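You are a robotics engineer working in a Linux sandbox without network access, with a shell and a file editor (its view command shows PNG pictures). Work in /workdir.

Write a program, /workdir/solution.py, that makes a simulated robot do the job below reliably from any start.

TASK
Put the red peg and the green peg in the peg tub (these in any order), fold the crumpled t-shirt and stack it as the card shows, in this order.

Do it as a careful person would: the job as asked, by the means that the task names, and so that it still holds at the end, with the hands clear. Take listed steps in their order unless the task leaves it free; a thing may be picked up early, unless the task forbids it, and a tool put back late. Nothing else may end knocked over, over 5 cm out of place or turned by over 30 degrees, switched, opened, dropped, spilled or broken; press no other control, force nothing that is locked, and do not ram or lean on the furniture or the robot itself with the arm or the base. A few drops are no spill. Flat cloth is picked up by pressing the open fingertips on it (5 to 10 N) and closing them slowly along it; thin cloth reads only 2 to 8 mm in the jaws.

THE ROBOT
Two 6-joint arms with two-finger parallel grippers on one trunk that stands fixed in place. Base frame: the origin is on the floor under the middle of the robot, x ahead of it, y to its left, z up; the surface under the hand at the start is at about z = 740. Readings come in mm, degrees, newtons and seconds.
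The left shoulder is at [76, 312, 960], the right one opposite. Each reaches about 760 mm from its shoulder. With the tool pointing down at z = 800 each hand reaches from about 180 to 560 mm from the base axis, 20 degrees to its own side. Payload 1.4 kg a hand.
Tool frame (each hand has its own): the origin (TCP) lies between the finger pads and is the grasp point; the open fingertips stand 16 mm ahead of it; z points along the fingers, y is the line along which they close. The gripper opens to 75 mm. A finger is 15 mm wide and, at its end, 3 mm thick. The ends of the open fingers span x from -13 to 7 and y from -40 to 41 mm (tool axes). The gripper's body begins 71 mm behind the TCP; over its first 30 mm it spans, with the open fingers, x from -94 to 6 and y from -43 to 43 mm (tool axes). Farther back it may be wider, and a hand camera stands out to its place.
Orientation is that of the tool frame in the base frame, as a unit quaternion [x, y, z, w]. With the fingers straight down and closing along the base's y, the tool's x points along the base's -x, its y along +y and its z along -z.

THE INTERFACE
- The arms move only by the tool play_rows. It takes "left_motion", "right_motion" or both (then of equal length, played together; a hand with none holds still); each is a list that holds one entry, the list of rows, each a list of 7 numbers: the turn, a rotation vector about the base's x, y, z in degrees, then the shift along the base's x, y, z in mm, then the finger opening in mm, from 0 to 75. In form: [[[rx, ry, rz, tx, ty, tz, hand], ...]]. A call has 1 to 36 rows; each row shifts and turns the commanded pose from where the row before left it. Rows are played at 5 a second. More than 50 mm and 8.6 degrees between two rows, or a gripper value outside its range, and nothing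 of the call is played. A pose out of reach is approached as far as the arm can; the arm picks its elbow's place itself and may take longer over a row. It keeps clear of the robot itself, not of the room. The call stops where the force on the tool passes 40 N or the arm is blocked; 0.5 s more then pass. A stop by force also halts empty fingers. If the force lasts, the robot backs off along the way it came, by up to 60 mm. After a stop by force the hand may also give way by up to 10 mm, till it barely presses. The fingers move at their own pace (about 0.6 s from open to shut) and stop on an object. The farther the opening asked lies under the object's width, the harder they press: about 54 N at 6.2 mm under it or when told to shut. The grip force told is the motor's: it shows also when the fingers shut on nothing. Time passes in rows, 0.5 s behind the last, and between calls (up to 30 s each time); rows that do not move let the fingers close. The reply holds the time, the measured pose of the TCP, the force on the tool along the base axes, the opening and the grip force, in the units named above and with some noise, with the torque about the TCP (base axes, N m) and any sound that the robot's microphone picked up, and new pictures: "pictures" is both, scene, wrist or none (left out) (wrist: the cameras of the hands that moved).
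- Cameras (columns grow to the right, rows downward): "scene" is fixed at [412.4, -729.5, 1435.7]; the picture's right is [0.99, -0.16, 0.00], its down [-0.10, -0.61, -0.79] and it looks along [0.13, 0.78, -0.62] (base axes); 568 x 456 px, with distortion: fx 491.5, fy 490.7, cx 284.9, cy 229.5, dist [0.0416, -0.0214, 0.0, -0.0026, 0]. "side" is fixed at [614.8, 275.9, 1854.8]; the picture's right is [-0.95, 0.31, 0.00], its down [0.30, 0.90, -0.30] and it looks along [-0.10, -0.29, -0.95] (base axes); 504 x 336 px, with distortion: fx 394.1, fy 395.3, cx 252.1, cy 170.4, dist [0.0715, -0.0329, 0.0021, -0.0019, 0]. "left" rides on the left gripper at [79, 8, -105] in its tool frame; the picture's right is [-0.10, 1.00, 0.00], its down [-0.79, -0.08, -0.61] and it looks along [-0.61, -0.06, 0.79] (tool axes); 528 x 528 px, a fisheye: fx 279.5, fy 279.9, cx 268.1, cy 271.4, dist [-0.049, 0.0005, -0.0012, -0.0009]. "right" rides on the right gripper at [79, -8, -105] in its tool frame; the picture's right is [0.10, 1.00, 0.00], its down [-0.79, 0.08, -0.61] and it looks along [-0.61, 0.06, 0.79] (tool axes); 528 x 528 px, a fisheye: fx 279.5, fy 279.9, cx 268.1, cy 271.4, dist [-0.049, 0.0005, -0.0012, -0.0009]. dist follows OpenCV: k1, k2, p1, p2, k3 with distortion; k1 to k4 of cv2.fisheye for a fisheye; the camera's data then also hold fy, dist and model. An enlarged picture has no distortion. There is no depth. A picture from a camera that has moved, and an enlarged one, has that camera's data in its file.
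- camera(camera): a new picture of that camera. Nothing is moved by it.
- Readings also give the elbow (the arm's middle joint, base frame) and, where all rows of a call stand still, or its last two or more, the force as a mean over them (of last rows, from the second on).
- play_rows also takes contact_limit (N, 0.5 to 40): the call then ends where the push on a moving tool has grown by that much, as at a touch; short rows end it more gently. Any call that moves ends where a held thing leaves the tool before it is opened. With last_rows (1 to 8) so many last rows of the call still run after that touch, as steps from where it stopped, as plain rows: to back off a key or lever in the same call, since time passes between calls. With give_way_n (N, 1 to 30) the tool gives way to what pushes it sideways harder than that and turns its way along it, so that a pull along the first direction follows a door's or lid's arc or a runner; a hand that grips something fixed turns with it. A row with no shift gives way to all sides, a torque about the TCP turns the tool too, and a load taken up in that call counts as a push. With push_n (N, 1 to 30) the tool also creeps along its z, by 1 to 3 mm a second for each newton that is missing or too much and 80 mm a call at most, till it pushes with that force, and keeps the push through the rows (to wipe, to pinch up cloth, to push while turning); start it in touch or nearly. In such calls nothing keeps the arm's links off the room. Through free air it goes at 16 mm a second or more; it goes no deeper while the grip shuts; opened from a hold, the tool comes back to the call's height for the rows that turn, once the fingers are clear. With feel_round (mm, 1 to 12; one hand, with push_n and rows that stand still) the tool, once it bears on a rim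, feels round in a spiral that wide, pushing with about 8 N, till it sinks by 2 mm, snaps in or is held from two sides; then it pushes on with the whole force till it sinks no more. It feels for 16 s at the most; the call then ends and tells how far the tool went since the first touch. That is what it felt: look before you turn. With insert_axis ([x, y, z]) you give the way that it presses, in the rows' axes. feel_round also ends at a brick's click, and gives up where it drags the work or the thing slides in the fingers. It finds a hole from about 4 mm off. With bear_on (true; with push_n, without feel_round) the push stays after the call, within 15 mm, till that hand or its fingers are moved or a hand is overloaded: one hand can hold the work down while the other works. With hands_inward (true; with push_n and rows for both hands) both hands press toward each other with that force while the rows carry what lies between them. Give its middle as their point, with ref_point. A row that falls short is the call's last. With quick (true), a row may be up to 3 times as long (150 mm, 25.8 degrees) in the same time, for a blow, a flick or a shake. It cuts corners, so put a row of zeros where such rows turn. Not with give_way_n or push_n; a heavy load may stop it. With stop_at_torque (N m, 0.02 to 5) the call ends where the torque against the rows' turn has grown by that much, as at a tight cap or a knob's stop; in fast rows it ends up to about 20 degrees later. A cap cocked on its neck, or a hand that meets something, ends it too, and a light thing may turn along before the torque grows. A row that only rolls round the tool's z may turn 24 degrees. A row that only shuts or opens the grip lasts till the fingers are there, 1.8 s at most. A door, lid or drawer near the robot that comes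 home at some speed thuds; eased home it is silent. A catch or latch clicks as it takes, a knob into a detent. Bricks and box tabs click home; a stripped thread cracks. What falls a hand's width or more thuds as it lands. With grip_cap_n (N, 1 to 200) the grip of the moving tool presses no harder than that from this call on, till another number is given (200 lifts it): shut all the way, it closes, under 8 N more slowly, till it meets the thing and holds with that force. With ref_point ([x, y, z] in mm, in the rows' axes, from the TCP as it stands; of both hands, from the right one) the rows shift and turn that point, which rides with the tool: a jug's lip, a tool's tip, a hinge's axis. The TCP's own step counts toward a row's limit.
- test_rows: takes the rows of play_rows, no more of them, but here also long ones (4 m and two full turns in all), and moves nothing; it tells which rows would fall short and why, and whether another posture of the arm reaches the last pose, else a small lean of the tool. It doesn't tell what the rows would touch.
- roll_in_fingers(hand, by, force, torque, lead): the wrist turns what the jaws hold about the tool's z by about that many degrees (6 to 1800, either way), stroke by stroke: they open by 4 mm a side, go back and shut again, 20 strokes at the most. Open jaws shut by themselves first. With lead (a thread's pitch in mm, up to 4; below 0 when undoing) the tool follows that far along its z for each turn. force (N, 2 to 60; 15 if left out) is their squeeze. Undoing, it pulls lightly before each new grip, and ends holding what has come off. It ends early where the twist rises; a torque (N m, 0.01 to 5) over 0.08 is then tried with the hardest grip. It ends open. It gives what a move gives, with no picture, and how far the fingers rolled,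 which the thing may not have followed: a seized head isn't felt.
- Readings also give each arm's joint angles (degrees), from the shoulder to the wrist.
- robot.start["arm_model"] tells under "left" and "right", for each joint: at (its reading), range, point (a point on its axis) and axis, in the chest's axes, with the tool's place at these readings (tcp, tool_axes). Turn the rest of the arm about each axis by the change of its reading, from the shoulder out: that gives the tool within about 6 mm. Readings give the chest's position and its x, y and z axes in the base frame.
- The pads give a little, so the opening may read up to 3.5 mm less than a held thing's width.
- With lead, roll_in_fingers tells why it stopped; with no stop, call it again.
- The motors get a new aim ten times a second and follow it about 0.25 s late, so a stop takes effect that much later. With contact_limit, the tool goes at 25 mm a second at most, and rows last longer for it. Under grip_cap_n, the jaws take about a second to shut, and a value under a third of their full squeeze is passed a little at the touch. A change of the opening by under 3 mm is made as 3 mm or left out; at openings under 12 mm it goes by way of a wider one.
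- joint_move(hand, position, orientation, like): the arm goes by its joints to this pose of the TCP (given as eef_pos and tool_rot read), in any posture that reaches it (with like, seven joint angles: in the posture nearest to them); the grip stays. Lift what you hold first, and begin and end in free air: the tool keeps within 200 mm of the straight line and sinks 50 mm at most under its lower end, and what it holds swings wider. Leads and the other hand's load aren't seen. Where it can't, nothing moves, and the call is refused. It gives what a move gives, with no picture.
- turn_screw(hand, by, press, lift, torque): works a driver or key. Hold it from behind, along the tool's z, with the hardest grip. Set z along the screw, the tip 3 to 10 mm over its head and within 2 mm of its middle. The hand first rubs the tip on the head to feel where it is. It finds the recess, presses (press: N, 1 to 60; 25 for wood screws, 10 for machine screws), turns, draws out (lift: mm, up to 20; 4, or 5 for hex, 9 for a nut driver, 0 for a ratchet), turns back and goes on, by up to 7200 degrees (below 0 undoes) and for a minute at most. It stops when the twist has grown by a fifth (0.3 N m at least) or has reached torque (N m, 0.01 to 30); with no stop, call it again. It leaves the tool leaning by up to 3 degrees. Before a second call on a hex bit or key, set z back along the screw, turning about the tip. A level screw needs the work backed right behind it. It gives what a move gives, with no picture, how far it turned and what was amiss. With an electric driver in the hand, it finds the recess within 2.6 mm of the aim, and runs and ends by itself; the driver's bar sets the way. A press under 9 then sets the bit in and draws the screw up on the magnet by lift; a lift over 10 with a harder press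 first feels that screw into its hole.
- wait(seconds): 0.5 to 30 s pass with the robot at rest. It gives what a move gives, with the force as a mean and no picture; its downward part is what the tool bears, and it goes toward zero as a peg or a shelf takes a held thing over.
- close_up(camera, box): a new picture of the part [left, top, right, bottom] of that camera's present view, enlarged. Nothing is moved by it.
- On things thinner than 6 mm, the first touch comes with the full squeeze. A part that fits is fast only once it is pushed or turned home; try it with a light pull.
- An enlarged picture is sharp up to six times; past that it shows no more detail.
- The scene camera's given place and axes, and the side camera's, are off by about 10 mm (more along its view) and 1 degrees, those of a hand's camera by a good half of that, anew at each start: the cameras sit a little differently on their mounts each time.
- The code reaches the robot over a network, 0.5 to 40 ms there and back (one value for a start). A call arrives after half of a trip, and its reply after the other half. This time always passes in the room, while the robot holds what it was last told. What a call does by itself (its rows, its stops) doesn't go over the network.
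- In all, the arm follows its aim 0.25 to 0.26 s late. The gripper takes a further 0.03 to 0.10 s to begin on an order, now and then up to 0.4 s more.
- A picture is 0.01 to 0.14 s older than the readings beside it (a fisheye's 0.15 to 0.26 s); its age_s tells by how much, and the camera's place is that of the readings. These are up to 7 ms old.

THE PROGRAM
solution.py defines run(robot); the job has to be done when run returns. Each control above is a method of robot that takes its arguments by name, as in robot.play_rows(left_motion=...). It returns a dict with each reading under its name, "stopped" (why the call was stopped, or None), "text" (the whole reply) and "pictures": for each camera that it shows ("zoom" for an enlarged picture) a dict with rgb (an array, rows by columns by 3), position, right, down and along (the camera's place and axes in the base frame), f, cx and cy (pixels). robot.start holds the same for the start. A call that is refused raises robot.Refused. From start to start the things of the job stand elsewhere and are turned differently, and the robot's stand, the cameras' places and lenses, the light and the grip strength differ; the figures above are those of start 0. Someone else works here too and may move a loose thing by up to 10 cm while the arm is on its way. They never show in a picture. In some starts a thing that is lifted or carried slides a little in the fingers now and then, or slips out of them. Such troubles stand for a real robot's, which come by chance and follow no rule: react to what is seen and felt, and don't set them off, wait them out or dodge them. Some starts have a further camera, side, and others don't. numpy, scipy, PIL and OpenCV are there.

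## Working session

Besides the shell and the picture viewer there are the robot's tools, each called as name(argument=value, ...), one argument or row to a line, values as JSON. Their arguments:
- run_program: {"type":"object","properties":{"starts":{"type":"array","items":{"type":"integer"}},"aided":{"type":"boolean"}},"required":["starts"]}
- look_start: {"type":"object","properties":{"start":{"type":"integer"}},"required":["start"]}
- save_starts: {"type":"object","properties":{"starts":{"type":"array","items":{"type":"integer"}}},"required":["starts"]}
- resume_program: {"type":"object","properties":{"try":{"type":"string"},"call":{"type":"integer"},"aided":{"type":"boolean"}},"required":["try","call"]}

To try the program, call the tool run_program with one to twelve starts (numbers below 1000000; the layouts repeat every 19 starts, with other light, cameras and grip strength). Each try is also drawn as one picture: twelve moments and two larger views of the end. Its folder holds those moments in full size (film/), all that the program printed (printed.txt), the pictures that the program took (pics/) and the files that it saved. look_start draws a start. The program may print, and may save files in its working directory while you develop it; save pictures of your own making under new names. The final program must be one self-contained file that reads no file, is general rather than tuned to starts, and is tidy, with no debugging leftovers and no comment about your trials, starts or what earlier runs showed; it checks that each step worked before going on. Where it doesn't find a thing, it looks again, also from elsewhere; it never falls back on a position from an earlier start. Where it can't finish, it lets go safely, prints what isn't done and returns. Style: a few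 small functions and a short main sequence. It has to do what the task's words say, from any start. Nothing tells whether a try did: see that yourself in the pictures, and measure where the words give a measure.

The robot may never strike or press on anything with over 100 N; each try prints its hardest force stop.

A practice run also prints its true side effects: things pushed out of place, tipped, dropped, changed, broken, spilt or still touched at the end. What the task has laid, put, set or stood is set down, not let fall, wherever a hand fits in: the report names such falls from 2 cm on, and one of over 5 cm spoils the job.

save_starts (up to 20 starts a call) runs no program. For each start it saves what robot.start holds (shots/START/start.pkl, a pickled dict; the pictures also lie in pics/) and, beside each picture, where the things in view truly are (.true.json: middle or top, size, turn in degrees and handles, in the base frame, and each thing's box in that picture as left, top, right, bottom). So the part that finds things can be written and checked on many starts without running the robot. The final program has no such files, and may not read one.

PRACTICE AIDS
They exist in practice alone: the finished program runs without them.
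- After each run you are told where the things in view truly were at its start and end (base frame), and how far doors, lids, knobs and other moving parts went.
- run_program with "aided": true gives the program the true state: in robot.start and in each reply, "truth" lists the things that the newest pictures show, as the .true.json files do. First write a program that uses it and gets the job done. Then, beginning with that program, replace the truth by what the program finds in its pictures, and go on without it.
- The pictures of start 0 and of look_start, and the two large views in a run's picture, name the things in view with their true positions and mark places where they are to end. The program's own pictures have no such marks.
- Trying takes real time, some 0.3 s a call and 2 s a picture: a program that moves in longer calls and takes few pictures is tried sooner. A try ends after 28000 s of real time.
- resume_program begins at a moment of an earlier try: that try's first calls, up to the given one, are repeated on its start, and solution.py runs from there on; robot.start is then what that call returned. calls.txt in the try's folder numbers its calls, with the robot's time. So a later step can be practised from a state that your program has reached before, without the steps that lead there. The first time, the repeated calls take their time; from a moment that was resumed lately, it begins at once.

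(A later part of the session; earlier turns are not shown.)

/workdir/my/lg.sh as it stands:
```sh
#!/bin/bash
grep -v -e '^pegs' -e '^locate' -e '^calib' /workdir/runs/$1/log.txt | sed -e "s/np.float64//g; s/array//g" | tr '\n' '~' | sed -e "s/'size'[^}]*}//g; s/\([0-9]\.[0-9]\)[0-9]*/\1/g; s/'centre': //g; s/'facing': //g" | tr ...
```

run_program(
  starts=[0,1,2,3,4,5,6,7,8,10,12,16],
  aided=true,
)

```text
start 0: the program crashed; ended at 191 s after 140 calls; force stops 0; side effects: school tee is still touched; picture: runs/028_start0/film.png
truly, at the start (base frame, mm): red peg middle [528.0, 279.0, 747.0], turned -81.0 degrees; peg tub top [612.0, 145.0, 744.0], turned -69.0 degrees; green peg middle [588.0, 2.0, 747.0], turned -97.0 degrees; yellow t-shirt middle [423.0, -103.0, 768.0], its own corners (two of the hem, then the upper outer ends) [[411.0, -158.0, 741.0], [335.0, -71.0, 742.0], [332.0, -78.0, 742.0], [473.0, -118.0, 741.0]], the middle of its top edge [469.0, -44.0, 745.0], 19% lying open; folded yellow t-shirt middle [338.0, 155.0, 771.0], turned -91.0 degrees; folded yellow t-shirt middle [348.0, 145.0, 750.0], turned -93.0 degrees; peg tub middle [612.0, 145.0, 762.0], turned -69.0 degrees
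truly, at the end (base frame, mm): red peg middle [603.0, 151.0, 751.0], turned -33.0 degrees; peg tub top [612.0, 144.0, 744.0], turned -69.0 degrees; green peg middle [635.0, 128.0, 761.0], turned 144.0 degrees; yellow t-shirt middle [363.0, -372.0, 753.0], its own corners (two of the hem, then the upper outer ends) [[391.0, -602.0, 743.0], [346.0, -404.0, 742.0], [341.0, -116.0, 746.0], [382.0, -524.0, 741.0]], the middle of its top edge [351.0, -326.0, 745.0], 40% lying open; folded yellow t-shirt middle [348.0, 146.0, 750.0], turned -93.0 degrees; folded yellow t-shirt middle [338.0, 155.0, 771.0], turned -90.0 degrees; peg tub middle [612.0, 144.0, 762.0], turned -69.0 degrees
Traceback (most recent call last):
  File "solution.py", line 1026, in run
    found = flatten(rig, blocks)
  File "solution.py", line 901, in flatten
    spreads, strung, expected = spreads + 1 if spread_out(rig, shirt, left, right, INWARD, blocks) else 0, False, None
                                               ~~~~~~~~~~^^^^^^^^^^^^^^^^^^^^^^^^^^^^^^^^^^^^^^^^^
  File "solution.py", line 845, in spread_out
    if not take(rig, shirt, {'left': left, 'right': right}, blocks):
           ~~~~^^^^^^^^^^^^^^^^^^^^^^^^^^^^^^^^^^^^^^^^^^^^^^^^^^^^
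  File "solution.py", line 802, in take
    if pinch(rig, spots) and holds(rig, edges):
       ~~~~~^^^^^^^^^^^^
  File "solution.py", line 785, in pinch
    if not rig.dash({hand: lifted(spot, 130) for hand, spot in spots.items()}):
           ~~~~~~~~^^^^^^^^^^^^^^^^^^^^^^^^^^^^^^^^^^^^^^^^^^^^^^^^^^^^^^^^^^^
  File "solution.py", line 448, in dash
    return self.go(paths, 450, quick=True)
           ~~~~~~~^^^^^^^^^^^^^^^^^^^^^^^^
  File "solution.py", line 416, in go
    return self.play(self.plan(paths, speed, options.get('quick')), **options)
                     ~~~~~~~~~^^^^^^^^^^^^^^^^^^^^^^^^^^^^^^^^^^^^
  File "solution.py", line 412, in plan
    for i, pace in enumerate(np.broadcast_to(speed, max(map(len, paths.values()))))]
                                                    ~~~^^^^^^^^^^^^^^^^^^^^^^^^^^
ValueError: max() iterable argument is empty

start 1: the program crashed; ended at 126 s after 86 calls; force stops 0; side effects: none; picture: runs/028_start1/film.png
truly, at the start (base frame, mm): red peg middle [544.0, 384.0, 747.0], turned 161.0 degrees; peg tub top [602.0, 241.0, 744.0], turned -93.0 degrees; green peg middle [524.0, 64.0, 747.0], turned -139.0 degrees; yellow t-shirt middle [431.0, -85.0, 768.0], its own corners (two of the hem, then the upper outer ends) [[399.0, -131.0, 741.0], [363.0, -20.0, 742.0], [358.0, -26.0, 742.0], [472.0, -118.0, 741.0]], the middle of its top edge [497.0, -49.0, 745.0], 19% lying open; folded yellow t-shirt middle [289.0, 263.0, 771.0], turned -81.0 degrees; folded yellow t-shirt middle [303.0, 264.0, 750.0], turned -83.0 degrees
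truly, at the end (base frame, mm): red peg middle [562.0, 262.0, 751.0], turned -40.0 degrees; peg tub top [574.0, 250.0, 744.0], turned -75.0 degrees; green peg middle [554.0, 235.0, 751.0], turned -57.0 degrees; yellow t-shirt middle [348.0, -260.0, 757.0], its own corners (two of the hem, then the upper outer ends) [[412.0, -459.0, 742.0], [274.0, -390.0, 745.0], [252.0, -246.0, 746.0], [414.0, -367.0, 741.0]], the middle of its top edge [359.0, -200.0, 748.0], 32% lying open; folded yellow t-shirt middle [289.0, 263.0, 771.0], turned -81.0 degrees; folded yellow t-shirt middle [303.0, 264.0, 750.0], turned -83.0 degrees; peg tub middle [574.0, 250.0, 762.0], turned -75.0 degrees
Traceback (most recent call last):
  File "solution.py", line 1026, in run
    found = flatten(rig, blocks)
  File "solution.py", line 904, in flatten
    strung, spreads, expected = string_out(rig, shirt, tip, blocks), 0, None
                                ~~~~~~~~~~^^^^^^^^^^^^^^^^^^^^^^^^^
  File "solution.py", line 855, in string_out
    if not take(rig, shirt, {'right': tip}, blocks, *((26, 34) if len(shirt.around(tip)) * WORK.cell ** 2 < 1500 else (45, 64))):
           ~~~~^^^^^^^^^^^^^^^^^^^^^^^^^^^^^^^^^^^^^^^^^^^^^^^^^^^^^^^^^^^^^^^^^^^^^^^^^^^^^^^^^^^^^^^^^^^^^^^^^^^^^^^^^^^^^^^^^
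  File "solution.py", line 802, in take
    if pinch(rig, spots) and holds(rig, edges):
       ~~~~~^^^^^^^^^^^^
  File "solution.py", line 785, in pinch
    if not rig.dash({hand: lifted(spot, 130) for hand, spot in spots.items()}):
           ~~~~~~~~^^^^^^^^^^^^^^^^^^^^^^^^^^^^^^^^^^^^^^^^^^^^^^^^^^^^^^^^^^^
  File "solution.py", line 448, in dash
    return self.go(paths, 450, quick=True)
           ~~~~~~~^^^^^^^^^^^^^^^^^^^^^^^^
  File "solution.py", line 416, in go
    return self.play(self.plan(paths, speed, options.get('quick')), **options)
                     ~~~~~~~~~^^^^^^^^^^^^^^^^^^^^^^^^^^^^^^^^^^^^
  File "solution.py", line 412, in plan
    for i, pace in enumerate(np.broadcast_to(speed, max(map(len, paths.values()))))]
                                                    ~~~^^^^^^^^^^^^^^^^^^^^^^^^^^
ValueError: max() iterable argument is empty

start 2: the program crashed; ended at 133 s after 87 calls; force stops 0; side effects: school tee is still touched; picture: runs/028_start2/film.png
truly, at the start (base frame, mm): red peg middle [480.0, 167.0, 747.0], turned -90.0 degrees; peg tub top [523.0, 34.0, 744.0], turned -121.0 degrees; green peg middle [539.0, 221.0, 747.0], turned -96.0 degrees; yellow t-shirt middle [417.0, -168.0, 768.0], its own corners (two of the hem, then the upper outer ends) [[378.0, -209.0, 741.0], [358.0, -96.0, 742.0], [352.0, -100.0, 742.0], [452.0, -206.0, 741.0]], the middle of its top edge [487.0, -141.0, 745.0], 19% lying open; folded yellow t-shirt middle [280.0, 123.0, 771.0], turned -87.0 degrees; folded yellow t-shirt middle [293.0, 118.0, 750.0], turned -90.0 degrees; peg tub middle [523.0, 34.0, 762.0], turned -121.0 degrees
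truly, at the end (base frame, mm): red peg middle [537.0, 47.0, 751.0], turned 75.0 degrees; peg tub top [524.0, 37.0, 744.0], turned -122.0 degrees; green peg middle [497.0, 41.0, 751.0], turned 74.0 degrees; yellow t-shirt middle [295.0, -390.0, 750.0], its own corners (two of the hem, then the upper outer ends) [[324.0, -127.0, 747.0], [411.0, -404.0, 742.0], [223.0, -618.0, 744.0], [362.0, -382.0, 741.0]], the middle of its top edge [215.0, -524.0, 747.0], 44% lying open; peg tub middle [524.0, 37.0, 762.0], turned -122.0 degrees; folded yellow t-shirt middle [293.0, 118.0, 750.0], turned -90.0 degrees; folded yellow t-shirt middle [280.0, 123.0, 771.0], turned -87.0 degrees; folding card middle [760.0, -19.0, 873.0], turned -82.0 degrees
Traceback (most recent call last):
  File "solution.py", line 1026, in run
    found = flatten(rig, blocks)
  File "solution.py", line 901, in flatten
    spreads, strung, expected = spreads + 1 if spread_out(rig, shirt, left, right, INWARD, blocks) else 0, False, None
                                               ~~~~~~~~~~^^^^^^^^^^^^^^^^^^^^^^^^^^^^^^^^^^^^^^^^^
  File "solution.py", line 845, in spread_out
    if not take(rig, shirt, {'left': left, 'right': right}, blocks):
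           ~~~~^^^^^^^^^^^^^^^^^^^^^^^^^^^^^^^^^^^^^^^^^^^^^^^^^^^^
  File "solution.py", line 802, in take
    if pinch(rig, spots) and holds(rig, edges):
       ~~~~~^^^^^^^^^^^^
  File "solution.py", line 785, in pinch
    if not rig.dash({hand: lifted(spot, 130) for hand, spot in spots.items()}):
           ~~~~~~~~^^^^^^^^^^^^^^^^^^^^^^^^^^^^^^^^^^^^^^^^^^^^^^^^^^^^^^^^^^^
  File "solution.py", line 448, in dash
    return self.go(paths, 450, quick=True)
           ~~~~~~~^^^^^^^^^^^^^^^^^^^^^^^^
  File "solution.py", line 416, in go
    return self.play(self.plan(paths, speed, options.get('quick')), **options)
                     ~~~~~~~~~^^^^^^^^^^^^^^^^^^^^^^^^^^^^^^^^^^^^
  File "solution.py", line 412, in plan
    for i, pace in enumerate(np.broadcast_to(speed, max(map(len, paths.values()))))]
                                                    ~~~^^^^^^^^^^^^^^^^^^^^^^^^^^
ValueError: max() iterable argument is empty

start 3: the program crashed; ended at 194 s after 147 calls; force stops 0; side effects: school tee is still touched; picture: runs/028_start3/film.png
truly, at the start (base frame, mm): red peg middle [661.0, 269.0, 747.0], turned 1.0 degrees; peg tub top [607.0, 151.0, 744.0], turned -76.0 degrees; green peg middle [460.0, -35.0, 747.0], turned -133.0 degrees; yellow t-shirt middle [430.0, -224.0, 768.0], its own corners (two of the hem, then the upper outer ends) [[395.0, -268.0, 741.0], [365.0, -157.0, 742.0], [359.0, -162.0, 742.0], [469.0, -259.0, 741.0]], the middle of its top edge [497.0, -191.0, 745.0], 19% lying open; folded yellow t-shirt middle [336.0, 130.0, 771.0], turned -87.0 degrees; folded yellow t-shirt middle [349.0, 125.0, 750.0], turned -89.0 degrees
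truly, at the end (base frame, mm): red peg middle [608.0, 158.0, 751.0], turned -54.0 degrees; peg tub top [607.0, 150.0, 744.0], turned -76.0 degrees; green peg middle [603.0, 134.0, 751.0], turned -58.0 degrees; yellow t-shirt middle [348.0, -390.0, 746.0], its own corners (two of the hem, then the upper outer ends) [[250.0, -655.0, 750.0], [452.0, -423.0, 741.0], [255.0, -167.0, 759.0], [530.0, -499.0, 741.0]], the middle of its top edge [453.0, -263.0, 742.0], 64% lying open; folded yellow t-shirt middle [349.0, 125.0, 750.0], turned -89.0 degrees; folded yellow t-shirt middle [336.0, 130.0, 771.0], turned -87.0 degrees; folding card middle [815.0, -191.0, 873.0], turned -81.0 degrees; peg tub middle [607.0, 150.0, 762.0], turned -76.0 degrees
Traceback (most recent call last):
  File "solution.py", line 1026, in run
    found = flatten(rig, blocks)
  File "solution.py", line 901, in flatten
    spreads, strung, expected = spreads + 1 if spread_out(rig, shirt, left, right, INWARD, blocks) else 0, False, None
                                               ~~~~~~~~~~^^^^^^^^^^^^^^^^^^^^^^^^^^^^^^^^^^^^^^^^^
  File "solution.py", line 845, in spread_out
    if not take(rig, shirt, {'left': left, 'right': right}, blocks):
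           ~~~~^^^^^^^^^^^^^^^^^^^^^^^^^^^^^^^^^^^^^^^^^^^^^^^^^^^^
  File "solution.py", line 802, in take
    if pinch(rig, spots) and holds(rig, edges):
       ~~~~~^^^^^^^^^^^^
  File "solution.py", line 785, in pinch
    if not rig.dash({hand: lifted(spot, 130) for hand, spot in spots.items()}):
           ~~~~~~~~^^^^^^^^^^^^^^^^^^^^^^^^^^^^^^^^^^^^^^^^^^^^^^^^^^^^^^^^^^^
  File "solution.py", line 448, in dash
    return self.go(paths, 450, quick=True)
           ~~~~~~~^^^^^^^^^^^^^^^^^^^^^^^^
  File "solution.py", line 416, in go
    return self.play(self.plan(paths, speed, options.get('quick')), **options)
                     ~~~~~~~~~^^^^^^^^^^^^^^^^^^^^^^^^^^^^^^^^^^^^
  File "solution.py", line 412, in plan
    for i, pace in enumerate(np.broadcast_to(speed, max(map(len, paths.values()))))]
                                                    ~~~^^^^^^^^^^^^^^^^^^^^^^^^^^
ValueError: max() iterable argument is empty

start 4: the program ran to its end; ended at 266 s after 189 calls; force stops 0; side effects: none; picture: runs/028_start4/film.png
truly, at the start (base frame, mm): red peg middle [512.0, 42.0, 747.0], turned -105.0 degrees; peg tub top [638.0, 106.0, 744.0], turned -98.0 degrees; green peg middle [422.0, 256.0, 747.0], turned -151.0 degrees; yellow t-shirt middle [508.0, -284.0, 768.0], its own corners (two of the hem, then the upper outer ends) [[485.0, -335.0, 741.0], [429.0, -234.0, 742.0], [425.0, -240.0, 742.0], [555.0, -308.0, 741.0]], the middle of its top edge [566.0, -236.0, 745.0], 19% lying open; folded yellow t-shirt middle [330.0, 106.0, 771.0], turned -91.0 degrees; folded yellow t-shirt middle [340.0, 96.0, 750.0], turned -94.0 degrees
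truly, at the end (base frame, mm): red peg middle [646.0, 115.0, 751.0], turned 132.0 degrees; peg tub top [638.0, 106.0, 744.0], turned -98.0 degrees; green peg middle [637.0, 85.0, 751.0], turned 127.0 degrees; yellow t-shirt middle [409.0, -247.0, 749.0], its own corners (two of the hem, then the upper outer ends) [[292.0, -409.0, 784.0], [311.0, -183.0, 756.0], [489.0, -65.0, 741.0], [563.0, -386.0, 763.0]], the middle of its top edge [589.0, -189.0, 742.0], 71% lying open; folded yellow t-shirt middle [330.0, 106.0, 771.0], turned -91.0 degrees; folded yellow t-shirt middle [340.0, 96.0, 750.0], turned -94.0 degrees
[] False None

start 5: the program crashed; ended at 124 s after 87 calls; force stops 0; side effects: school tee is still touched; picture: runs/028_start5/film.png
truly, at the start (base frame, mm): red peg middle [478.0, 160.0, 747.0], turned -53.0 degrees; peg tub top [659.0, 115.0, 744.0], turned -81.0 degrees; green peg middle [555.0, -94.0, 747.0], turned 26.0 degrees; yellow t-shirt middle [395.0, -221.0, 768.0], its own corners (two of the hem, then the upper outer ends) [[379.0, -275.0, 741.0], [310.0, -182.0, 742.0], [306.0, -189.0, 742.0], [444.0, -239.0, 741.0]], the middle of its top edge [445.0, -165.0, 745.0], 19% lying open; folded yellow t-shirt middle [283.0, 70.0, 771.0], turned -85.0 degrees; folded yellow t-shirt middle [296.0, 66.0, 750.0], turned -88.0 degrees
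truly, at the end (base frame, mm): red peg middle [660.0, 122.0, 751.0], turned -49.0 degrees; peg tub top [661.0, 115.0, 744.0], turned -81.0 degrees; green peg middle [656.0, 101.0, 751.0], turned -52.0 degrees; yellow t-shirt middle [368.0, -394.0, 750.0], its own corners (two of the hem, then the upper outer ends) [[342.0, -114.0, 743.0], [235.0, -387.0, 742.0], [363.0, -605.0, 743.0], [446.0, -440.0, 758.0]], the middle of its top edge [340.0, -538.0, 748.0], 46% lying open; folded yellow t-shirt middle [296.0, 66.0, 750.0], turned -88.0 degrees; folded yellow t-shirt middle [283.0, 70.0, 771.0], turned -85.0 degrees; peg tub middle [661.0, 115.0, 762.0], turned -81.0 degrees; folding card middle [772.0, -217.0, 873.0], turned -104.0 degrees
Traceback (most recent call last):
  File "solution.py", line 1026, in run
    found = flatten(rig, blocks)
  File "solution.py", line 901, in flatten
    spreads, strung, expected = spreads + 1 if spread_out(rig, shirt, left, right, INWARD, blocks) else 0, False, None
                                               ~~~~~~~~~~^^^^^^^^^^^^^^^^^^^^^^^^^^^^^^^^^^^^^^^^^
  File "solution.py", line 845, in spread_out
    if not take(rig, shirt, {'left': left, 'right': right}, blocks):
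           ~~~~^^^^^^^^^^^^^^^^^^^^^^^^^^^^^^^^^^^^^^^^^^^^^^^^^^^^
  File "solution.py", line 802, in take
    if pinch(rig, spots) and holds(rig, edges):
       ~~~~~^^^^^^^^^^^^
  File "solution.py", line 785, in pinch
    if not rig.dash({hand: lifted(spot, 130) for hand, spot in spots.items()}):
           ~~~~~~~~^^^^^^^^^^^^^^^^^^^^^^^^^^^^^^^^^^^^^^^^^^^^^^^^^^^^^^^^^^^
  File "solution.py", line 448, in dash
    return self.go(paths, 450, quick=True)
           ~~~~~~~^^^^^^^^^^^^^^^^^^^^^^^^
  File "solution.py", line 416, in go
    return self.play(self.plan(paths, speed, options.get('quick')), **options)
                     ~~~~~~~~~^^^^^^^^^^^^^^^^^^^^^^^^^^^^^^^^^^^^
  File "solution.py", line 412, in plan
    for i, pace in enumerate(np.broadcast_to(speed, max(map(len, paths.values()))))]
                                                    ~~~^^^^^^^^^^^^^^^^^^^^^^^^^^
ValueError: max() iterable argument is empty

start 6: the program crashed; ended at 158 s after 113 calls; force stops 0; side effects: school tee is still touched; picture: runs/028_start6/film.png
truly, at the start (base frame, mm): red peg middle [491.0, 198.0, 747.0], turned -164.0 degrees; peg tub top [558.0, 88.0, 744.0], turned -90.0 degrees; green peg middle [468.0, -95.0, 747.0], turned -135.0 degrees; yellow t-shirt middle [350.0, -276.0, 768.0], its own corners (two of the hem, then the upper outer ends) [[327.0, -327.0, 741.0], [270.0, -227.0, 742.0], [266.0, -233.0, 742.0], [396.0, -300.0, 741.0]], the middle of its top edge [406.0, -227.0, 745.0], 19% lying open; folded yellow t-shirt middle [287.0, 130.0, 771.0], turned -89.0 degrees; folded yellow t-shirt middle [298.0, 123.0, 750.0], turned -91.0 degrees; peg tub middle [558.0, 88.0, 762.0], turned -90.0 degrees
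truly, at the end (base frame, mm): red peg middle [558.0, 113.0, 751.0], turned -94.0 degrees; peg tub top [561.0, 93.0, 744.0], turned -88.0 degrees; green peg middle [556.0, 74.0, 762.0], turned -97.0 degrees; yellow t-shirt middle [341.0, -377.0, 758.0], its own corners (two of the hem, then the upper outer ends) [[273.0, -486.0, 742.0], [399.0, -453.0, 791.0], [344.0, -114.0, 748.0], [373.0, -565.0, 740.0]], the middle of its top edge [365.0, -334.0, 742.0], 33% lying open; folded yellow t-shirt middle [287.0, 130.0, 771.0], turned -89.0 degrees; folded yellow t-shirt middle [298.0, 123.0, 750.0], turned -91.0 degrees; peg tub middle [561.0, 93.0, 762.0], turned -88.0 degrees; folding card middle [759.0, -113.0, 873.0], turned -97.0 degrees
Traceback (most recent call last):
  File "solution.py", line 1026, in run
    found = flatten(rig, blocks)
  File "solution.py", line 901, in flatten
    spreads, strung, expected = spreads + 1 if spread_out(rig, shirt, left, right, INWARD, blocks) else 0, False, None
                                               ~~~~~~~~~~^^^^^^^^^^^^^^^^^^^^^^^^^^^^^^^^^^^^^^^^^
  File "solution.py", line 845, in spread_out
    if not take(rig, shirt, {'left': left, 'right': right}, blocks):
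           ~~~~^^^^^^^^^^^^^^^^^^^^^^^^^^^^^^^^^^^^^^^^^^^^^^^^^^^^
  File "solution.py", line 802, in take
    if pinch(rig, spots) and holds(rig, edges):
       ~~~~~^^^^^^^^^^^^
  File "solution.py", line 785, in pinch
    if not rig.dash({hand: lifted(spot, 130) for hand, spot in spots.items()}):
           ~~~~~~~~^^^^^^^^^^^^^^^^^^^^^^^^^^^^^^^^^^^^^^^^^^^^^^^^^^^^^^^^^^^
  File "solution.py", line 448, in dash
    return self.go(paths, 450, quick=True)
           ~~~~~~~^^^^^^^^^^^^^^^^^^^^^^^^
  File "solution.py", line 416, in go
    return self.play(self.plan(paths, speed, options.get('quick')), **options)
                     ~~~~~~~~~^^^^^^^^^^^^^^^^^^^^^^^^^^^^^^^^^^^^
  File "solution.py", line 412, in plan
    for i, pace in enumerate(np.broadcast_to(speed, max(map(len, paths.values()))))]
                                                    ~~~^^^^^^^^^^^^^^^^^^^^^^^^^^
ValueError: max() iterable argument is empty

start 7: the program crashed; ended at 205 s after 155 calls; force stops 0; side effects: school tee is still touched; picture: runs/028_start7/film.png
truly, at the start (base frame, mm): red peg middle [656.0, 147.0, 747.0], turned -7.0 degrees; peg tub top [588.0, -114.0, 744.0], turned -103.0 degrees; green peg middle [392.0, -62.0, 747.0], turned -124.0 degrees; yellow t-shirt middle [483.0, -253.0, 768.0], its own corners (two of the hem, then the upper outer ends) [[471.0, -308.0, 741.0], [395.0, -222.0, 742.0], [392.0, -229.0, 742.0], [533.0, -267.0, 741.0]], the middle of its top edge [528.0, -193.0, 745.0], 19% lying open; peg tub middle [588.0, -114.0, 762.0], turned -103.0 degrees; folded yellow t-shirt middle [339.0, 109.0, 771.0], turned -86.0 degrees; folded yellow t-shirt middle [352.0, 104.0, 750.0], turned -89.0 degrees
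truly, at the end (base frame, mm): red peg middle [578.0, -98.0, 751.0], turned -52.0 degrees; peg tub top [585.0, -116.0, 744.0], turned -102.0 degrees; green peg middle [570.0, -139.0, 751.0], turned 123.0 degrees; yellow t-shirt middle [358.0, -368.0, 755.0], its own corners (two of the hem, then the upper outer ends) [[281.0, -376.0, 742.0], [341.0, -108.0, 747.0], [302.0, -433.0, 742.0], [467.0, -428.0, 741.0]], the middle of its top edge [377.0, -539.0, 742.0], 42% lying open; folded yellow t-shirt middle [352.0, 104.0, 750.0], turned -89.0 degrees; folded yellow t-shirt middle [339.0, 109.0, 771.0], turned -86.0 degrees; peg tub middle [585.0, -116.0, 762.0], turned -102.0 degrees
Traceback (most recent call last):
  File "solution.py", line 1026, in run
    found = flatten(rig, blocks)
  File "solution.py", line 901, in flatten
    spreads, strung, expected = spreads + 1 if spread_out(rig, shirt, left, right, INWARD, blocks) else 0, False, None
                                               ~~~~~~~~~~^^^^^^^^^^^^^^^^^^^^^^^^^^^^^^^^^^^^^^^^^
  File "solution.py", line 845, in spread_out
    if not take(rig, shirt, {'left': left, 'right': right}, blocks):
           ~~~~^^^^^^^^^^^^^^^^^^^^^^^^^^^^^^^^^^^^^^^^^^^^^^^^^^^^
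  File "solution.py", line 802, in take
    if pinch(rig, spots) and holds(rig, edges):
       ~~~~~^^^^^^^^^^^^
  File "solution.py", line 785, in pinch
    if not rig.dash({hand: lifted(spot, 130) for hand, spot in spots.items()}):
           ~~~~~~~~^^^^^^^^^^^^^^^^^^^^^^^^^^^^^^^^^^^^^^^^^^^^^^^^^^^^^^^^^^^
  File "solution.py", line 448, in dash
    return self.go(paths, 450, quick=True)
           ~~~~~~~^^^^^^^^^^^^^^^^^^^^^^^^
  File "solution.py", line 416, in go
    return self.play(self.plan(paths, speed, options.get('quick')), **options)
                     ~~~~~~~~~^^^^^^^^^^^^^^^^^^^^^^^^^^^^^^^^^^^^
  File "solution.py", line 412, in plan
    for i, pace in enumerate(np.broadcast_to(speed, max(map(len, paths.values()))))]
                                                    ~~~^^^^^^^^^^^^^^^^^^^^^^^^^^
ValueError: max() iterable argument is empty

start 8: the program ran to its end; ended at 268 s after 205 calls; force stops 0; side effects: none; picture: runs/028_start8/film.png
truly, at the start (base frame, mm): red peg middle [514.0, 354.0, 747.0], turned -82.0 degrees; peg tub top [655.0, 145.0, 744.0], turned -97.0 degrees; green peg middle [534.0, 137.0, 747.0], turned -96.0 degrees; yellow t-shirt middle [383.0, -155.0, 768.0], its own corners (two of the hem, then the upper outer ends) [[352.0, -201.0, 741.0], [315.0, -92.0, 742.0], [309.0, -97.0, 742.0], [424.0, -187.0, 741.0]], the middle of its top edge [449.0, -118.0, 745.0], 19% lying open; folded yellow t-shirt middle [285.0, 207.0, 771.0], turned -95.0 degrees; folded yellow t-shirt middle [295.0, 194.0, 750.0], turned -97.0 degrees
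truly, at the end (base frame, mm): red peg middle [668.0, 155.0, 751.0], turned -48.0 degrees; peg tub top [661.0, 143.0, 744.0], turned -98.0 degrees; green peg middle [664.0, 119.0, 751.0], turned -45.0 degrees; yellow t-shirt middle [404.0, -269.0, 745.0], its own corners (two of the hem, then the upper outer ends) [[570.0, -206.0, 742.0], [566.0, -484.0, 749.0], [222.0, -447.0, 750.0], [424.0, -108.0, 758.0]], the middle of its top edge [229.0, -189.0, 742.0], 85% lying open; folded yellow t-shirt middle [285.0, 207.0, 771.0], turned -95.0 degrees; folded yellow t-shirt middle [295.0, 194.0, 750.0], turned -97.0 degrees
[] False None

start 10: the program ran to its end; ended at 237 s after 171 calls; force stops 0; side effects: none; picture: runs/028_start10/film.png
truly, at the start (base frame, mm): red peg middle [519.0, 255.0, 747.0], turned 139.0 degrees; peg tub top [606.0, -23.0, 744.0], turned -90.0 degrees; green peg middle [508.0, 20.0, 747.0], turned -102.0 degrees; yellow t-shirt middle [498.0, -250.0, 768.0], its own corners (two of the hem, then the upper outer ends) [[475.0, -301.0, 741.0], [420.0, -199.0, 742.0], [415.0, -206.0, 742.0], [544.0, -275.0, 741.0]], the middle of its top edge [556.0, -202.0, 745.0], 19% lying open; folded yellow t-shirt middle [336.0, 64.0, 771.0], turned -90.0 degrees; folded yellow t-shirt middle [347.0, 55.0, 750.0], turned -92.0 degrees; peg tub middle [606.0, -23.0, 762.0], turned -90.0 degrees
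truly, at the end (base frame, mm): red peg middle [621.0, -20.0, 751.0], turned 128.0 degrees; peg tub top [608.0, -24.0, 744.0], turned -90.0 degrees; green peg middle [616.0, -41.0, 751.0], turned 137.0 degrees; yellow t-shirt middle [365.0, -274.0, 750.0], its own corners (two of the hem, then the upper outer ends) [[500.0, -478.0, 742.0], [304.0, -483.0, 751.0], [292.0, -174.0, 752.0], [534.0, -222.0, 741.0]], the middle of its top edge [330.0, -96.0, 742.0], 67% lying open; folded yellow t-shirt middle [336.0, 64.0, 771.0], turned -90.0 degrees; folded yellow t-shirt middle [347.0, 55.0, 750.0], turned -92.0 degrees; peg tub middle [608.0, -24.0, 762.0], turned -90.0 degrees
[] True False

start 12: the program crashed; ended at 231 s after 172 calls; force stops 0; side effects: red peg was let fall 2 cm into its place; picture: runs/028_start12/film.png
truly, at the start (base frame, mm): red peg middle [578.0, 63.0, 747.0], turned 88.0 degrees; peg tub top [690.0, 37.0, 744.0], turned -78.0 degrees; green peg middle [407.0, -87.0, 747.0], turned -104.0 degrees; yellow t-shirt middle [485.0, -233.0, 768.0], its own corners (two of the hem, then the upper outer ends) [[442.0, -269.0, 741.0], [435.0, -154.0, 742.0], [428.0, -157.0, 742.0], [516.0, -274.0, 741.0]], the middle of its top edge [558.0, -213.0, 745.0], 19% lying open; folded yellow t-shirt middle [330.0, 93.0, 771.0], turned -86.0 degrees; folded yellow t-shirt middle [344.0, 88.0, 750.0], turned -88.0 degrees
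truly, at the end (base frame, mm): red peg middle [690.0, 50.0, 751.0], turned -29.0 degrees; peg tub top [691.0, 36.0, 744.0], turned -78.0 degrees; green peg middle [693.0, 29.0, 751.0], turned -38.0 degrees; yellow t-shirt middle [344.0, -406.0, 745.0], its own corners (two of the hem, then the upper outer ends) [[257.0, -143.0, 756.0], [445.0, -365.0, 756.0], [249.0, -665.0, 747.0], [532.0, -290.0, 746.0]], the middle of its top edge [442.0, -535.0, 742.0], 65% lying open; folded yellow t-shirt middle [330.0, 93.0, 771.0], turned -86.0 degrees; folded yellow t-shirt middle [344.0, 88.0, 750.0], turned -88.0 degrees
Traceback (most recent call last):
  File "solution.py", line 1026, in run
    found = flatten(rig, blocks)
  File "solution.py", line 904, in flatten
    strung, spreads, expected = string_out(rig, shirt, tip, blocks), 0, None
                                ~~~~~~~~~~^^^^^^^^^^^^^^^^^^^^^^^^^
  File "solution.py", line 855, in string_out
    if not take(rig, shirt, {'right': tip}, blocks, *((26, 34) if len(shirt.around(tip)) * WORK.cell ** 2 < 1500 else (45, 64))):
           ~~~~^^^^^^^^^^^^^^^^^^^^^^^^^^^^^^^^^^^^^^^^^^^^^^^^^^^^^^^^^^^^^^^^^^^^^^^^^^^^^^^^^^^^^^^^^^^^^^^^^^^^^^^^^^^^^^^^^
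  File "solution.py", line 802, in take
    if pinch(rig, spots) and holds(rig, edges):
       ~~~~~^^^^^^^^^^^^
  File "solution.py", line 785, in pinch
    if not rig.dash({hand: lifted(spot, 130) for hand, spot in spots.items()}):
           ~~~~~~~~^^^^^^^^^^^^^^^^^^^^^^^^^^^^^^^^^^^^^^^^^^^^^^^^^^^^^^^^^^^
  File "solution.py", line 448, in dash
    return self.go(paths, 450, quick=True)
           ~~~~~~~^^^^^^^^^^^^^^^^^^^^^^^^
  File "solution.py", line 416, in go
    return self.play(self.plan(paths, speed, options.get('quick')), **options)
                     ~~~~~~~~~^^^^^^^^^^^^^^^^^^^^^^^^^^^^^^^^^^^^
  File "solution.py", line 412, in plan
    for i, pace in enumerate(np.broadcast_to(speed, max(map(len, paths.values()))))]
                                                    ~~~^^^^^^^^^^^^^^^^^^^^^^^^^^
ValueError: max() iterable argument is empty

start 16: the program crashed; ended at 109 s after 75 calls; force stops 0; side effects: none; picture: runs/028_start16/film.png
truly, at the start (base frame, mm): red peg middle [516.0, 502.0, 747.0], turned -102.0 degrees; peg tub top [601.0, 369.0, 744.0], turned -85.0 degrees; green peg middle [550.0, 220.0, 747.0], turned -38.0 degrees; yellow t-shirt middle [496.0, 47.0, 768.0], its own corners (two of the hem, then the upper outer ends) [[495.0, -10.0, 741.0], [404.0, 62.0, 742.0], [402.0, 55.0, 742.0], [548.0, 42.0, 741.0]], the middle of its top edge [531.0, 113.0, 745.0], 19% lying open; folded yellow t-shirt middle [335.0, 381.0, 771.0], turned -87.0 degrees; folded yellow t-shirt middle [348.0, 375.0, 750.0], turned -89.0 degrees
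truly, at the end (base frame, mm): red peg middle [601.0, 383.0, 751.0], turned -69.0 degrees; peg tub top [601.0, 369.0, 744.0], turned -85.0 degrees; green peg middle [615.0, 347.0, 762.0], turned 119.0 degrees; yellow t-shirt middle [337.0, -260.0, 758.0], its own corners (two of the hem, then the upper outer ends) [[415.0, -454.0, 742.0], [269.0, -386.0, 742.0], [264.0, -256.0, 741.0], [384.0, -329.0, 741.0]], the middle of its top edge [360.0, -197.0, 742.0], 29% lying open; folded yellow t-shirt middle [335.0, 381.0, 771.0], turned -87.0 degrees; folded yellow t-shirt middle [348.0, 375.0, 750.0], turned -89.0 degrees; peg tub middle [601.0, 369.0, 762.0], turned -85.0 degrees
Traceback (most recent call last):
  File "solution.py", line 1026, in run
    found = flatten(rig, blocks)
  File "solution.py", line 904, in flatten
    strung, spreads, expected = string_out(rig, shirt, tip, blocks), 0, None
                                ~~~~~~~~~~^^^^^^^^^^^^^^^^^^^^^^^^^
  File "solution.py", line 855, in string_out
    if not take(rig, shirt, {'right': tip}, blocks, *((26, 34) if len(shirt.around(tip)) * WORK.cell ** 2 < 1500 else (45, 64))):
           ~~~~^^^^^^^^^^^^^^^^^^^^^^^^^^^^^^^^^^^^^^^^^^^^^^^^^^^^^^^^^^^^^^^^^^^^^^^^^^^^^^^^^^^^^^^^^^^^^^^^^^^^^^^^^^^^^^^^^
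  File "solution.py", line 802, in take
    if pinch(rig, spots) and holds(rig, edges):
       ~~~~~^^^^^^^^^^^^
  File "solution.py", line 785, in pinch
    if not rig.dash({hand: lifted(spot, 130) for hand, spot in spots.items()}):
           ~~~~~~~~^^^^^^^^^^^^^^^^^^^^^^^^^^^^^^^^^^^^^^^^^^^^^^^^^^^^^^^^^^^
  File "solution.py", line 448, in dash
    return self.go(paths, 450, quick=True)
           ~~~~~~~^^^^^^^^^^^^^^^^^^^^^^^^
  File "solution.py", line 416, in go
    return self.play(self.plan(paths, speed, options.get('quick')), **options)
                     ~~~~~~~~~^^^^^^^^^^^^^^^^^^^^^^^^^^^^^^^^^^^^
  File "solution.py", line 412, in plan
    for i, pace in enumerate(np.broadcast_to(speed, max(map(len, paths.values()))))]
                                                    ~~~^^^^^^^^^^^^^^^^^^^^^^^^^^
ValueError: max() iterable argument is empty
```

```bash
cd /workdir; for s in 1 16 2 5; do echo == $s; my/lg.sh 028_start$s 200 | sed -n '/^## 1 /,$p' | tail -22; done
```

```text
== 1
tips [440.  52.] [ 414. -182.]
can every row is in reach
pinch {'right': ([441.7,  39.1, 740. ,   1.6,   5. ,   0. ,  64. ])}
  [99.9|215] r [444  41 879] e[ 1  1  9  1 -1  0] F[-3 -2  0] w64.0 f0
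  [101.7|225] r [445  42 751] e[ 2  2  9  0 -1  0] F[-5 -3  3] w64.0 f0
  [103.4|248] r [444  41 748] e[ 2  1  7  0 -1  0] F[2 2 2] w1.9 f59
  [111.2|329] r [ 343 -432 1043] e- F[-6  1 -4] w1.9 f59
  [114.0|355] r [ 338 -118  763] e[-3 -3  1  0  0 -1] F[-2 -1  1] w1.9 f59
  [115.7|369] r [ 342 -115  868] e[ 1 -1 -4  0  0  0] F[ 0 -1 -2] w50.0 f0
  [117.3|370] l [233 295 961] e[ 0 -1  2  0  0  0] F[1 0 0] w74.7 f0 r [ 300 -212 1093] e[-1  3  3  1  0  0] F[-2 -1  0] w75.1 f0
## 2 look t=118.3 open 0.3 top 796.0 [[405, -447, 748], [274, -390, 745], [252, -246, 746], [414, -366, 741], [359, -199, 748]]
fit -176 1.6 down None True 0 None
can every row is in reach
can every row is in reach
tips [ 362. -118.] [ 410. -450.]
can every row is in reach
pinch {'right': ([ 408.3, -441.2,  740. ,    7.9,    0. ,    0. ,   34. ])}
  [120.5|377] r [ 404 -443  871] e[-5 -2  1  0  0  0] F[ 4 -1  0] w34.0 f0
  [122.2|383] r [ 409 -443  745] e[ 0 -1  3  0  0  0] F[ 0 -1  2] w34.0 f0
  [124.0|399] r [ 409 -443  744] e[ 0 -1  9  0  0  0] F[0 0 5] w0.0 f40
  [125.7|413] r [ 406 -444  840] e[-3 -2 -5  0  0  0] F[ 5 -1  0] w34.0 f0
pinch {}
== 16
tips [448. 182.] [530. -44.]
can every row is in reach
pinch {'right': ([451. , 169. , 740. ,  40.2,  30. ,   0. ,  64. ])}
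  [83.6|160] r [457 164 872] e[ 6 -6  2  0  0  0] F[ -7 -11  -2] w64.1 f0
  [85.3|169] r [454 171 750] e[3 1 8 1 0 0] F[-2 -4  3] w64.1 f0
  [87.1|192] r [457 173 750] e[ 6  3 10  1 -1  0] F[2 2 2] w1.7 f55
  [94.9|267] r [ 340 -517 1121] e- F[ 1 -2  2] w1.7 f56
  [98.0|295] r [ 339 -116  762] e[-1 -1  0  0  0 -1] F[-4 -3  2] w1.7 f55
  [99.7|307] r [ 338 -114  869] e[-2  1 -3  0  0  0] F[ 1  0 -2] w50.2 f0
  [101.2|309] l [234 297 960] e[-1  2  0  0  0  0] F[1 0 0] w74.9 f0 r [ 302 -213 1094] e[ 2  2  4  1 -1  0] F[0 0 2] w74.9 f0
## 2 look t=102.3 open 0.2 top 798.0 [[411, -444, 750], [270, -386, 742], [264, -256, 741], [383, -328, 741], [360, -197, 742]]
fit -91 1.0 down None True 0 None
can every row is in reach
can every row is in reach
tips [ 346. -110.] [ 410. -450.]
can every row is in reach
pinch {'right': ([ 407.8, -441.3,  740. ,    7.9,    0. ,    0. ,   34. ])}
  [104.2|316] r [ 406 -443  870] e[-2 -2  0  0  0  0] F[-7  3 -1] w34.3 f0
  [106.0|320] r [ 408 -445  744] e[ 0 -3  2  0  0  0] F[-1  0  1] w34.3 f0
  [107.7|336] r [ 409 -442  743] e[1 0 9 0 0 0] F[1 0 4] w0.0 f42
  [109.4|350] r [ 408 -442  838] e[ 0 -1 -6  0  0  0] F[-1  0 -3] w34.1 f0
pinch {}
== 2
can every row is in reach
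tips [ 374. -104.] [ 324. -438.]
can every row is in reach
pinch {'right': ([ 329.2, -430.7,  740. ,  -35.9,    0. ,    0. ,   34. ])}
  [107.2|371] r [ 331 -433  873] e[ 1 -2  3  0  0  0] F[1 1 2] w33.9 f0
  [109.0|377] r [ 331 -434  745] e[ 0 -3  3  0  0  0] F[-2  0  3] w33.9 f0
  [110.7|392] r [ 333 -430  743] e[ 3  0  9  1 -1  0] F[ 2 -1  5] w1.8 f52
  [118.4|465] r [ 341 -460 1070] e- F[ 6 -1  5] w1.8 f52
  [121.3|502] r [ 339 -117  764] e[-2 -3  2  0  0  0] F[-1 -1  1] w1.8 f52
  [123.0|515] r [ 340 -116  868] e[-1 -1 -4  0  0  0] F[-1 -1 -2] w50.4 f0
  [124.6|516] l [236 296 960] e[1 1 0 0 0 0] F[1 0 0] w74.9 f0 r [ 299 -212 1093] e[-2  2  2  1 -1  0] F[ 1 -2  2] w74.9 f0
## 3 look t=125.6 open 0.4 top 772.0 [[326, -127, 753], [410, -406, 742], [240, -613, 745], [361, -384, 741], [223, -533, 746]]
fit -10 0.8 down None True 0 None
can every row is in reach
can every row is in reach
tips [ 342. -118.] [ 236. -614.]
pinch {'left': ([ 339. , -126.5,  740. ,  -16.8,    5. ,    0. ,   34. ]), 'right': ([ 240. , -605.9,  740. ,  -29.5,    0. ,    0. ,   34. ])}
  [128.1|523] l [ 339 -124  872] e[0 3 2 0 0 0] F[-7  9 -2] w33.9 f0 r [ 239 -607  869] e[-1 -1 -1  0  0  0] F[-4  5 -2] w34.3 f0
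  [129.9|528] l [ 338 -128  748] e[-1 -2  6 -1  0  0] F[-2  2  4] w33.9 f0 r [ 239 -608  745] e[-1 -2  3  0  0  0] F[ 0 -1  3] w34.3 f0
  [131.6|544] l [ 340 -132  749] e[ 1 -5 11 -1  0  0] F[ 3 -4  4] w2.8 f52 r [ 241 -606  745] e[ 0  1 11  1  0  0] F[0 1 5] w0.0 f40
  [133.3|563] r [ 241 -606  841] e[ 0  0 -4  1  0  0] F[ 0  2 -2] w33.9 f0
pinch {}
== 5
can every row is in reach
tips [360. -96.] [ 414. -450.]
can every row is in reach
pinch {'right': ([ 411.2, -441.5,  740. ,   18.1,    0. ,    0. ,   34. ])}
  [99.2|344] r [ 414 -445  871] e[ 4 -4  1  0  0  0] F[-7  1 -1] w33.9 f0
  [100.9|349] r [ 414 -443  744] e[ 3 -2  2  0  0  0] F[-2  0  3] w33.9 f0
  [102.7|364] r [ 412 -440  743] e[1 1 9 0 0 0] F[1 0 5] w1.6 f58
  [110.4|462] r [ 340 -370  987] e- F[1 0 2] w1.6 f58
  [112.5|485] r [ 338 -119  762] e[-1 -3  0  0  0 -1] F[-4 -4  0] w1.6 f58
  [114.3|495] r [ 339 -117  868] e[-1 -2 -4  0  1  0] F[-2 -2 -2] w49.5 f0
  [115.8|497] l [235 294 961] e[ 0 -1  1  0  0  0] F[ 0 -1  0] w74.9 f0 r [ 299 -216 1096] e[-1 -1  6  0 -1  0] F[-1  0  0] w74.5 f0
## 3 look t=116.8 open 0.4 top 781.0 [[341, -112, 761], [235, -387, 742], [358, -601, 742], [437, -453, 761], [339, -536, 749]]
fit 143 1.2 down None True 0 None
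can every row is in reach
can every row is in reach
tips [ 342. -106.] [ 448. -608.]
pinch {'left': ([ 341.7, -115. ,  740. ,    4.2,    0. ,    0. ,   34. ]), 'right': ([ 442.8, -600.7,  740. ,   31.8,    0. ,    0. ,   34. ])}
  [119.1|504] l [ 345 -119  868] e[ 3 -4 -2  0  0  0] F[ 5 -7  1] w33.5 f0 r [ 443 -597  871] e[1 4 1 0 0 0] F[-10   7  -1] w33.9 f0
  [120.9|513] l [ 343 -118  748] e[ 1 -2  7  0  0  0] F[-1  2  3] w33.5 f0 r [ 443 -600  748] e[ 1  1  6 -1  0  0] F[-9  6  2] w33.9 f0
  [122.7|538] l [ 343 -121  749] e[ 2 -5 11 -1  0  0] F[ 3 -3  4] w1.6 f58 r [ 442 -599  747] e[-1  1  9  0  1  0] F[ 9 -5  3] w0.0 f40
  [124.4|562] r [ 444 -602  845] e[ 1 -1 -3  0  0  0] F[10 -6  0] w33.9 f0
pinch {}
```

```bash
cd /workdir; H=3 G="(140,-760),(700,140)" python3 my/show.py 4.2 9 'runs/028_start4/k*' 'runs/028_start8/k*' 'runs/028_start10/k*'; python3 -c "
from PIL import Image; print(Image.open('/workdir/my/a.png').size)"
```

```text
(1935, 402)
```

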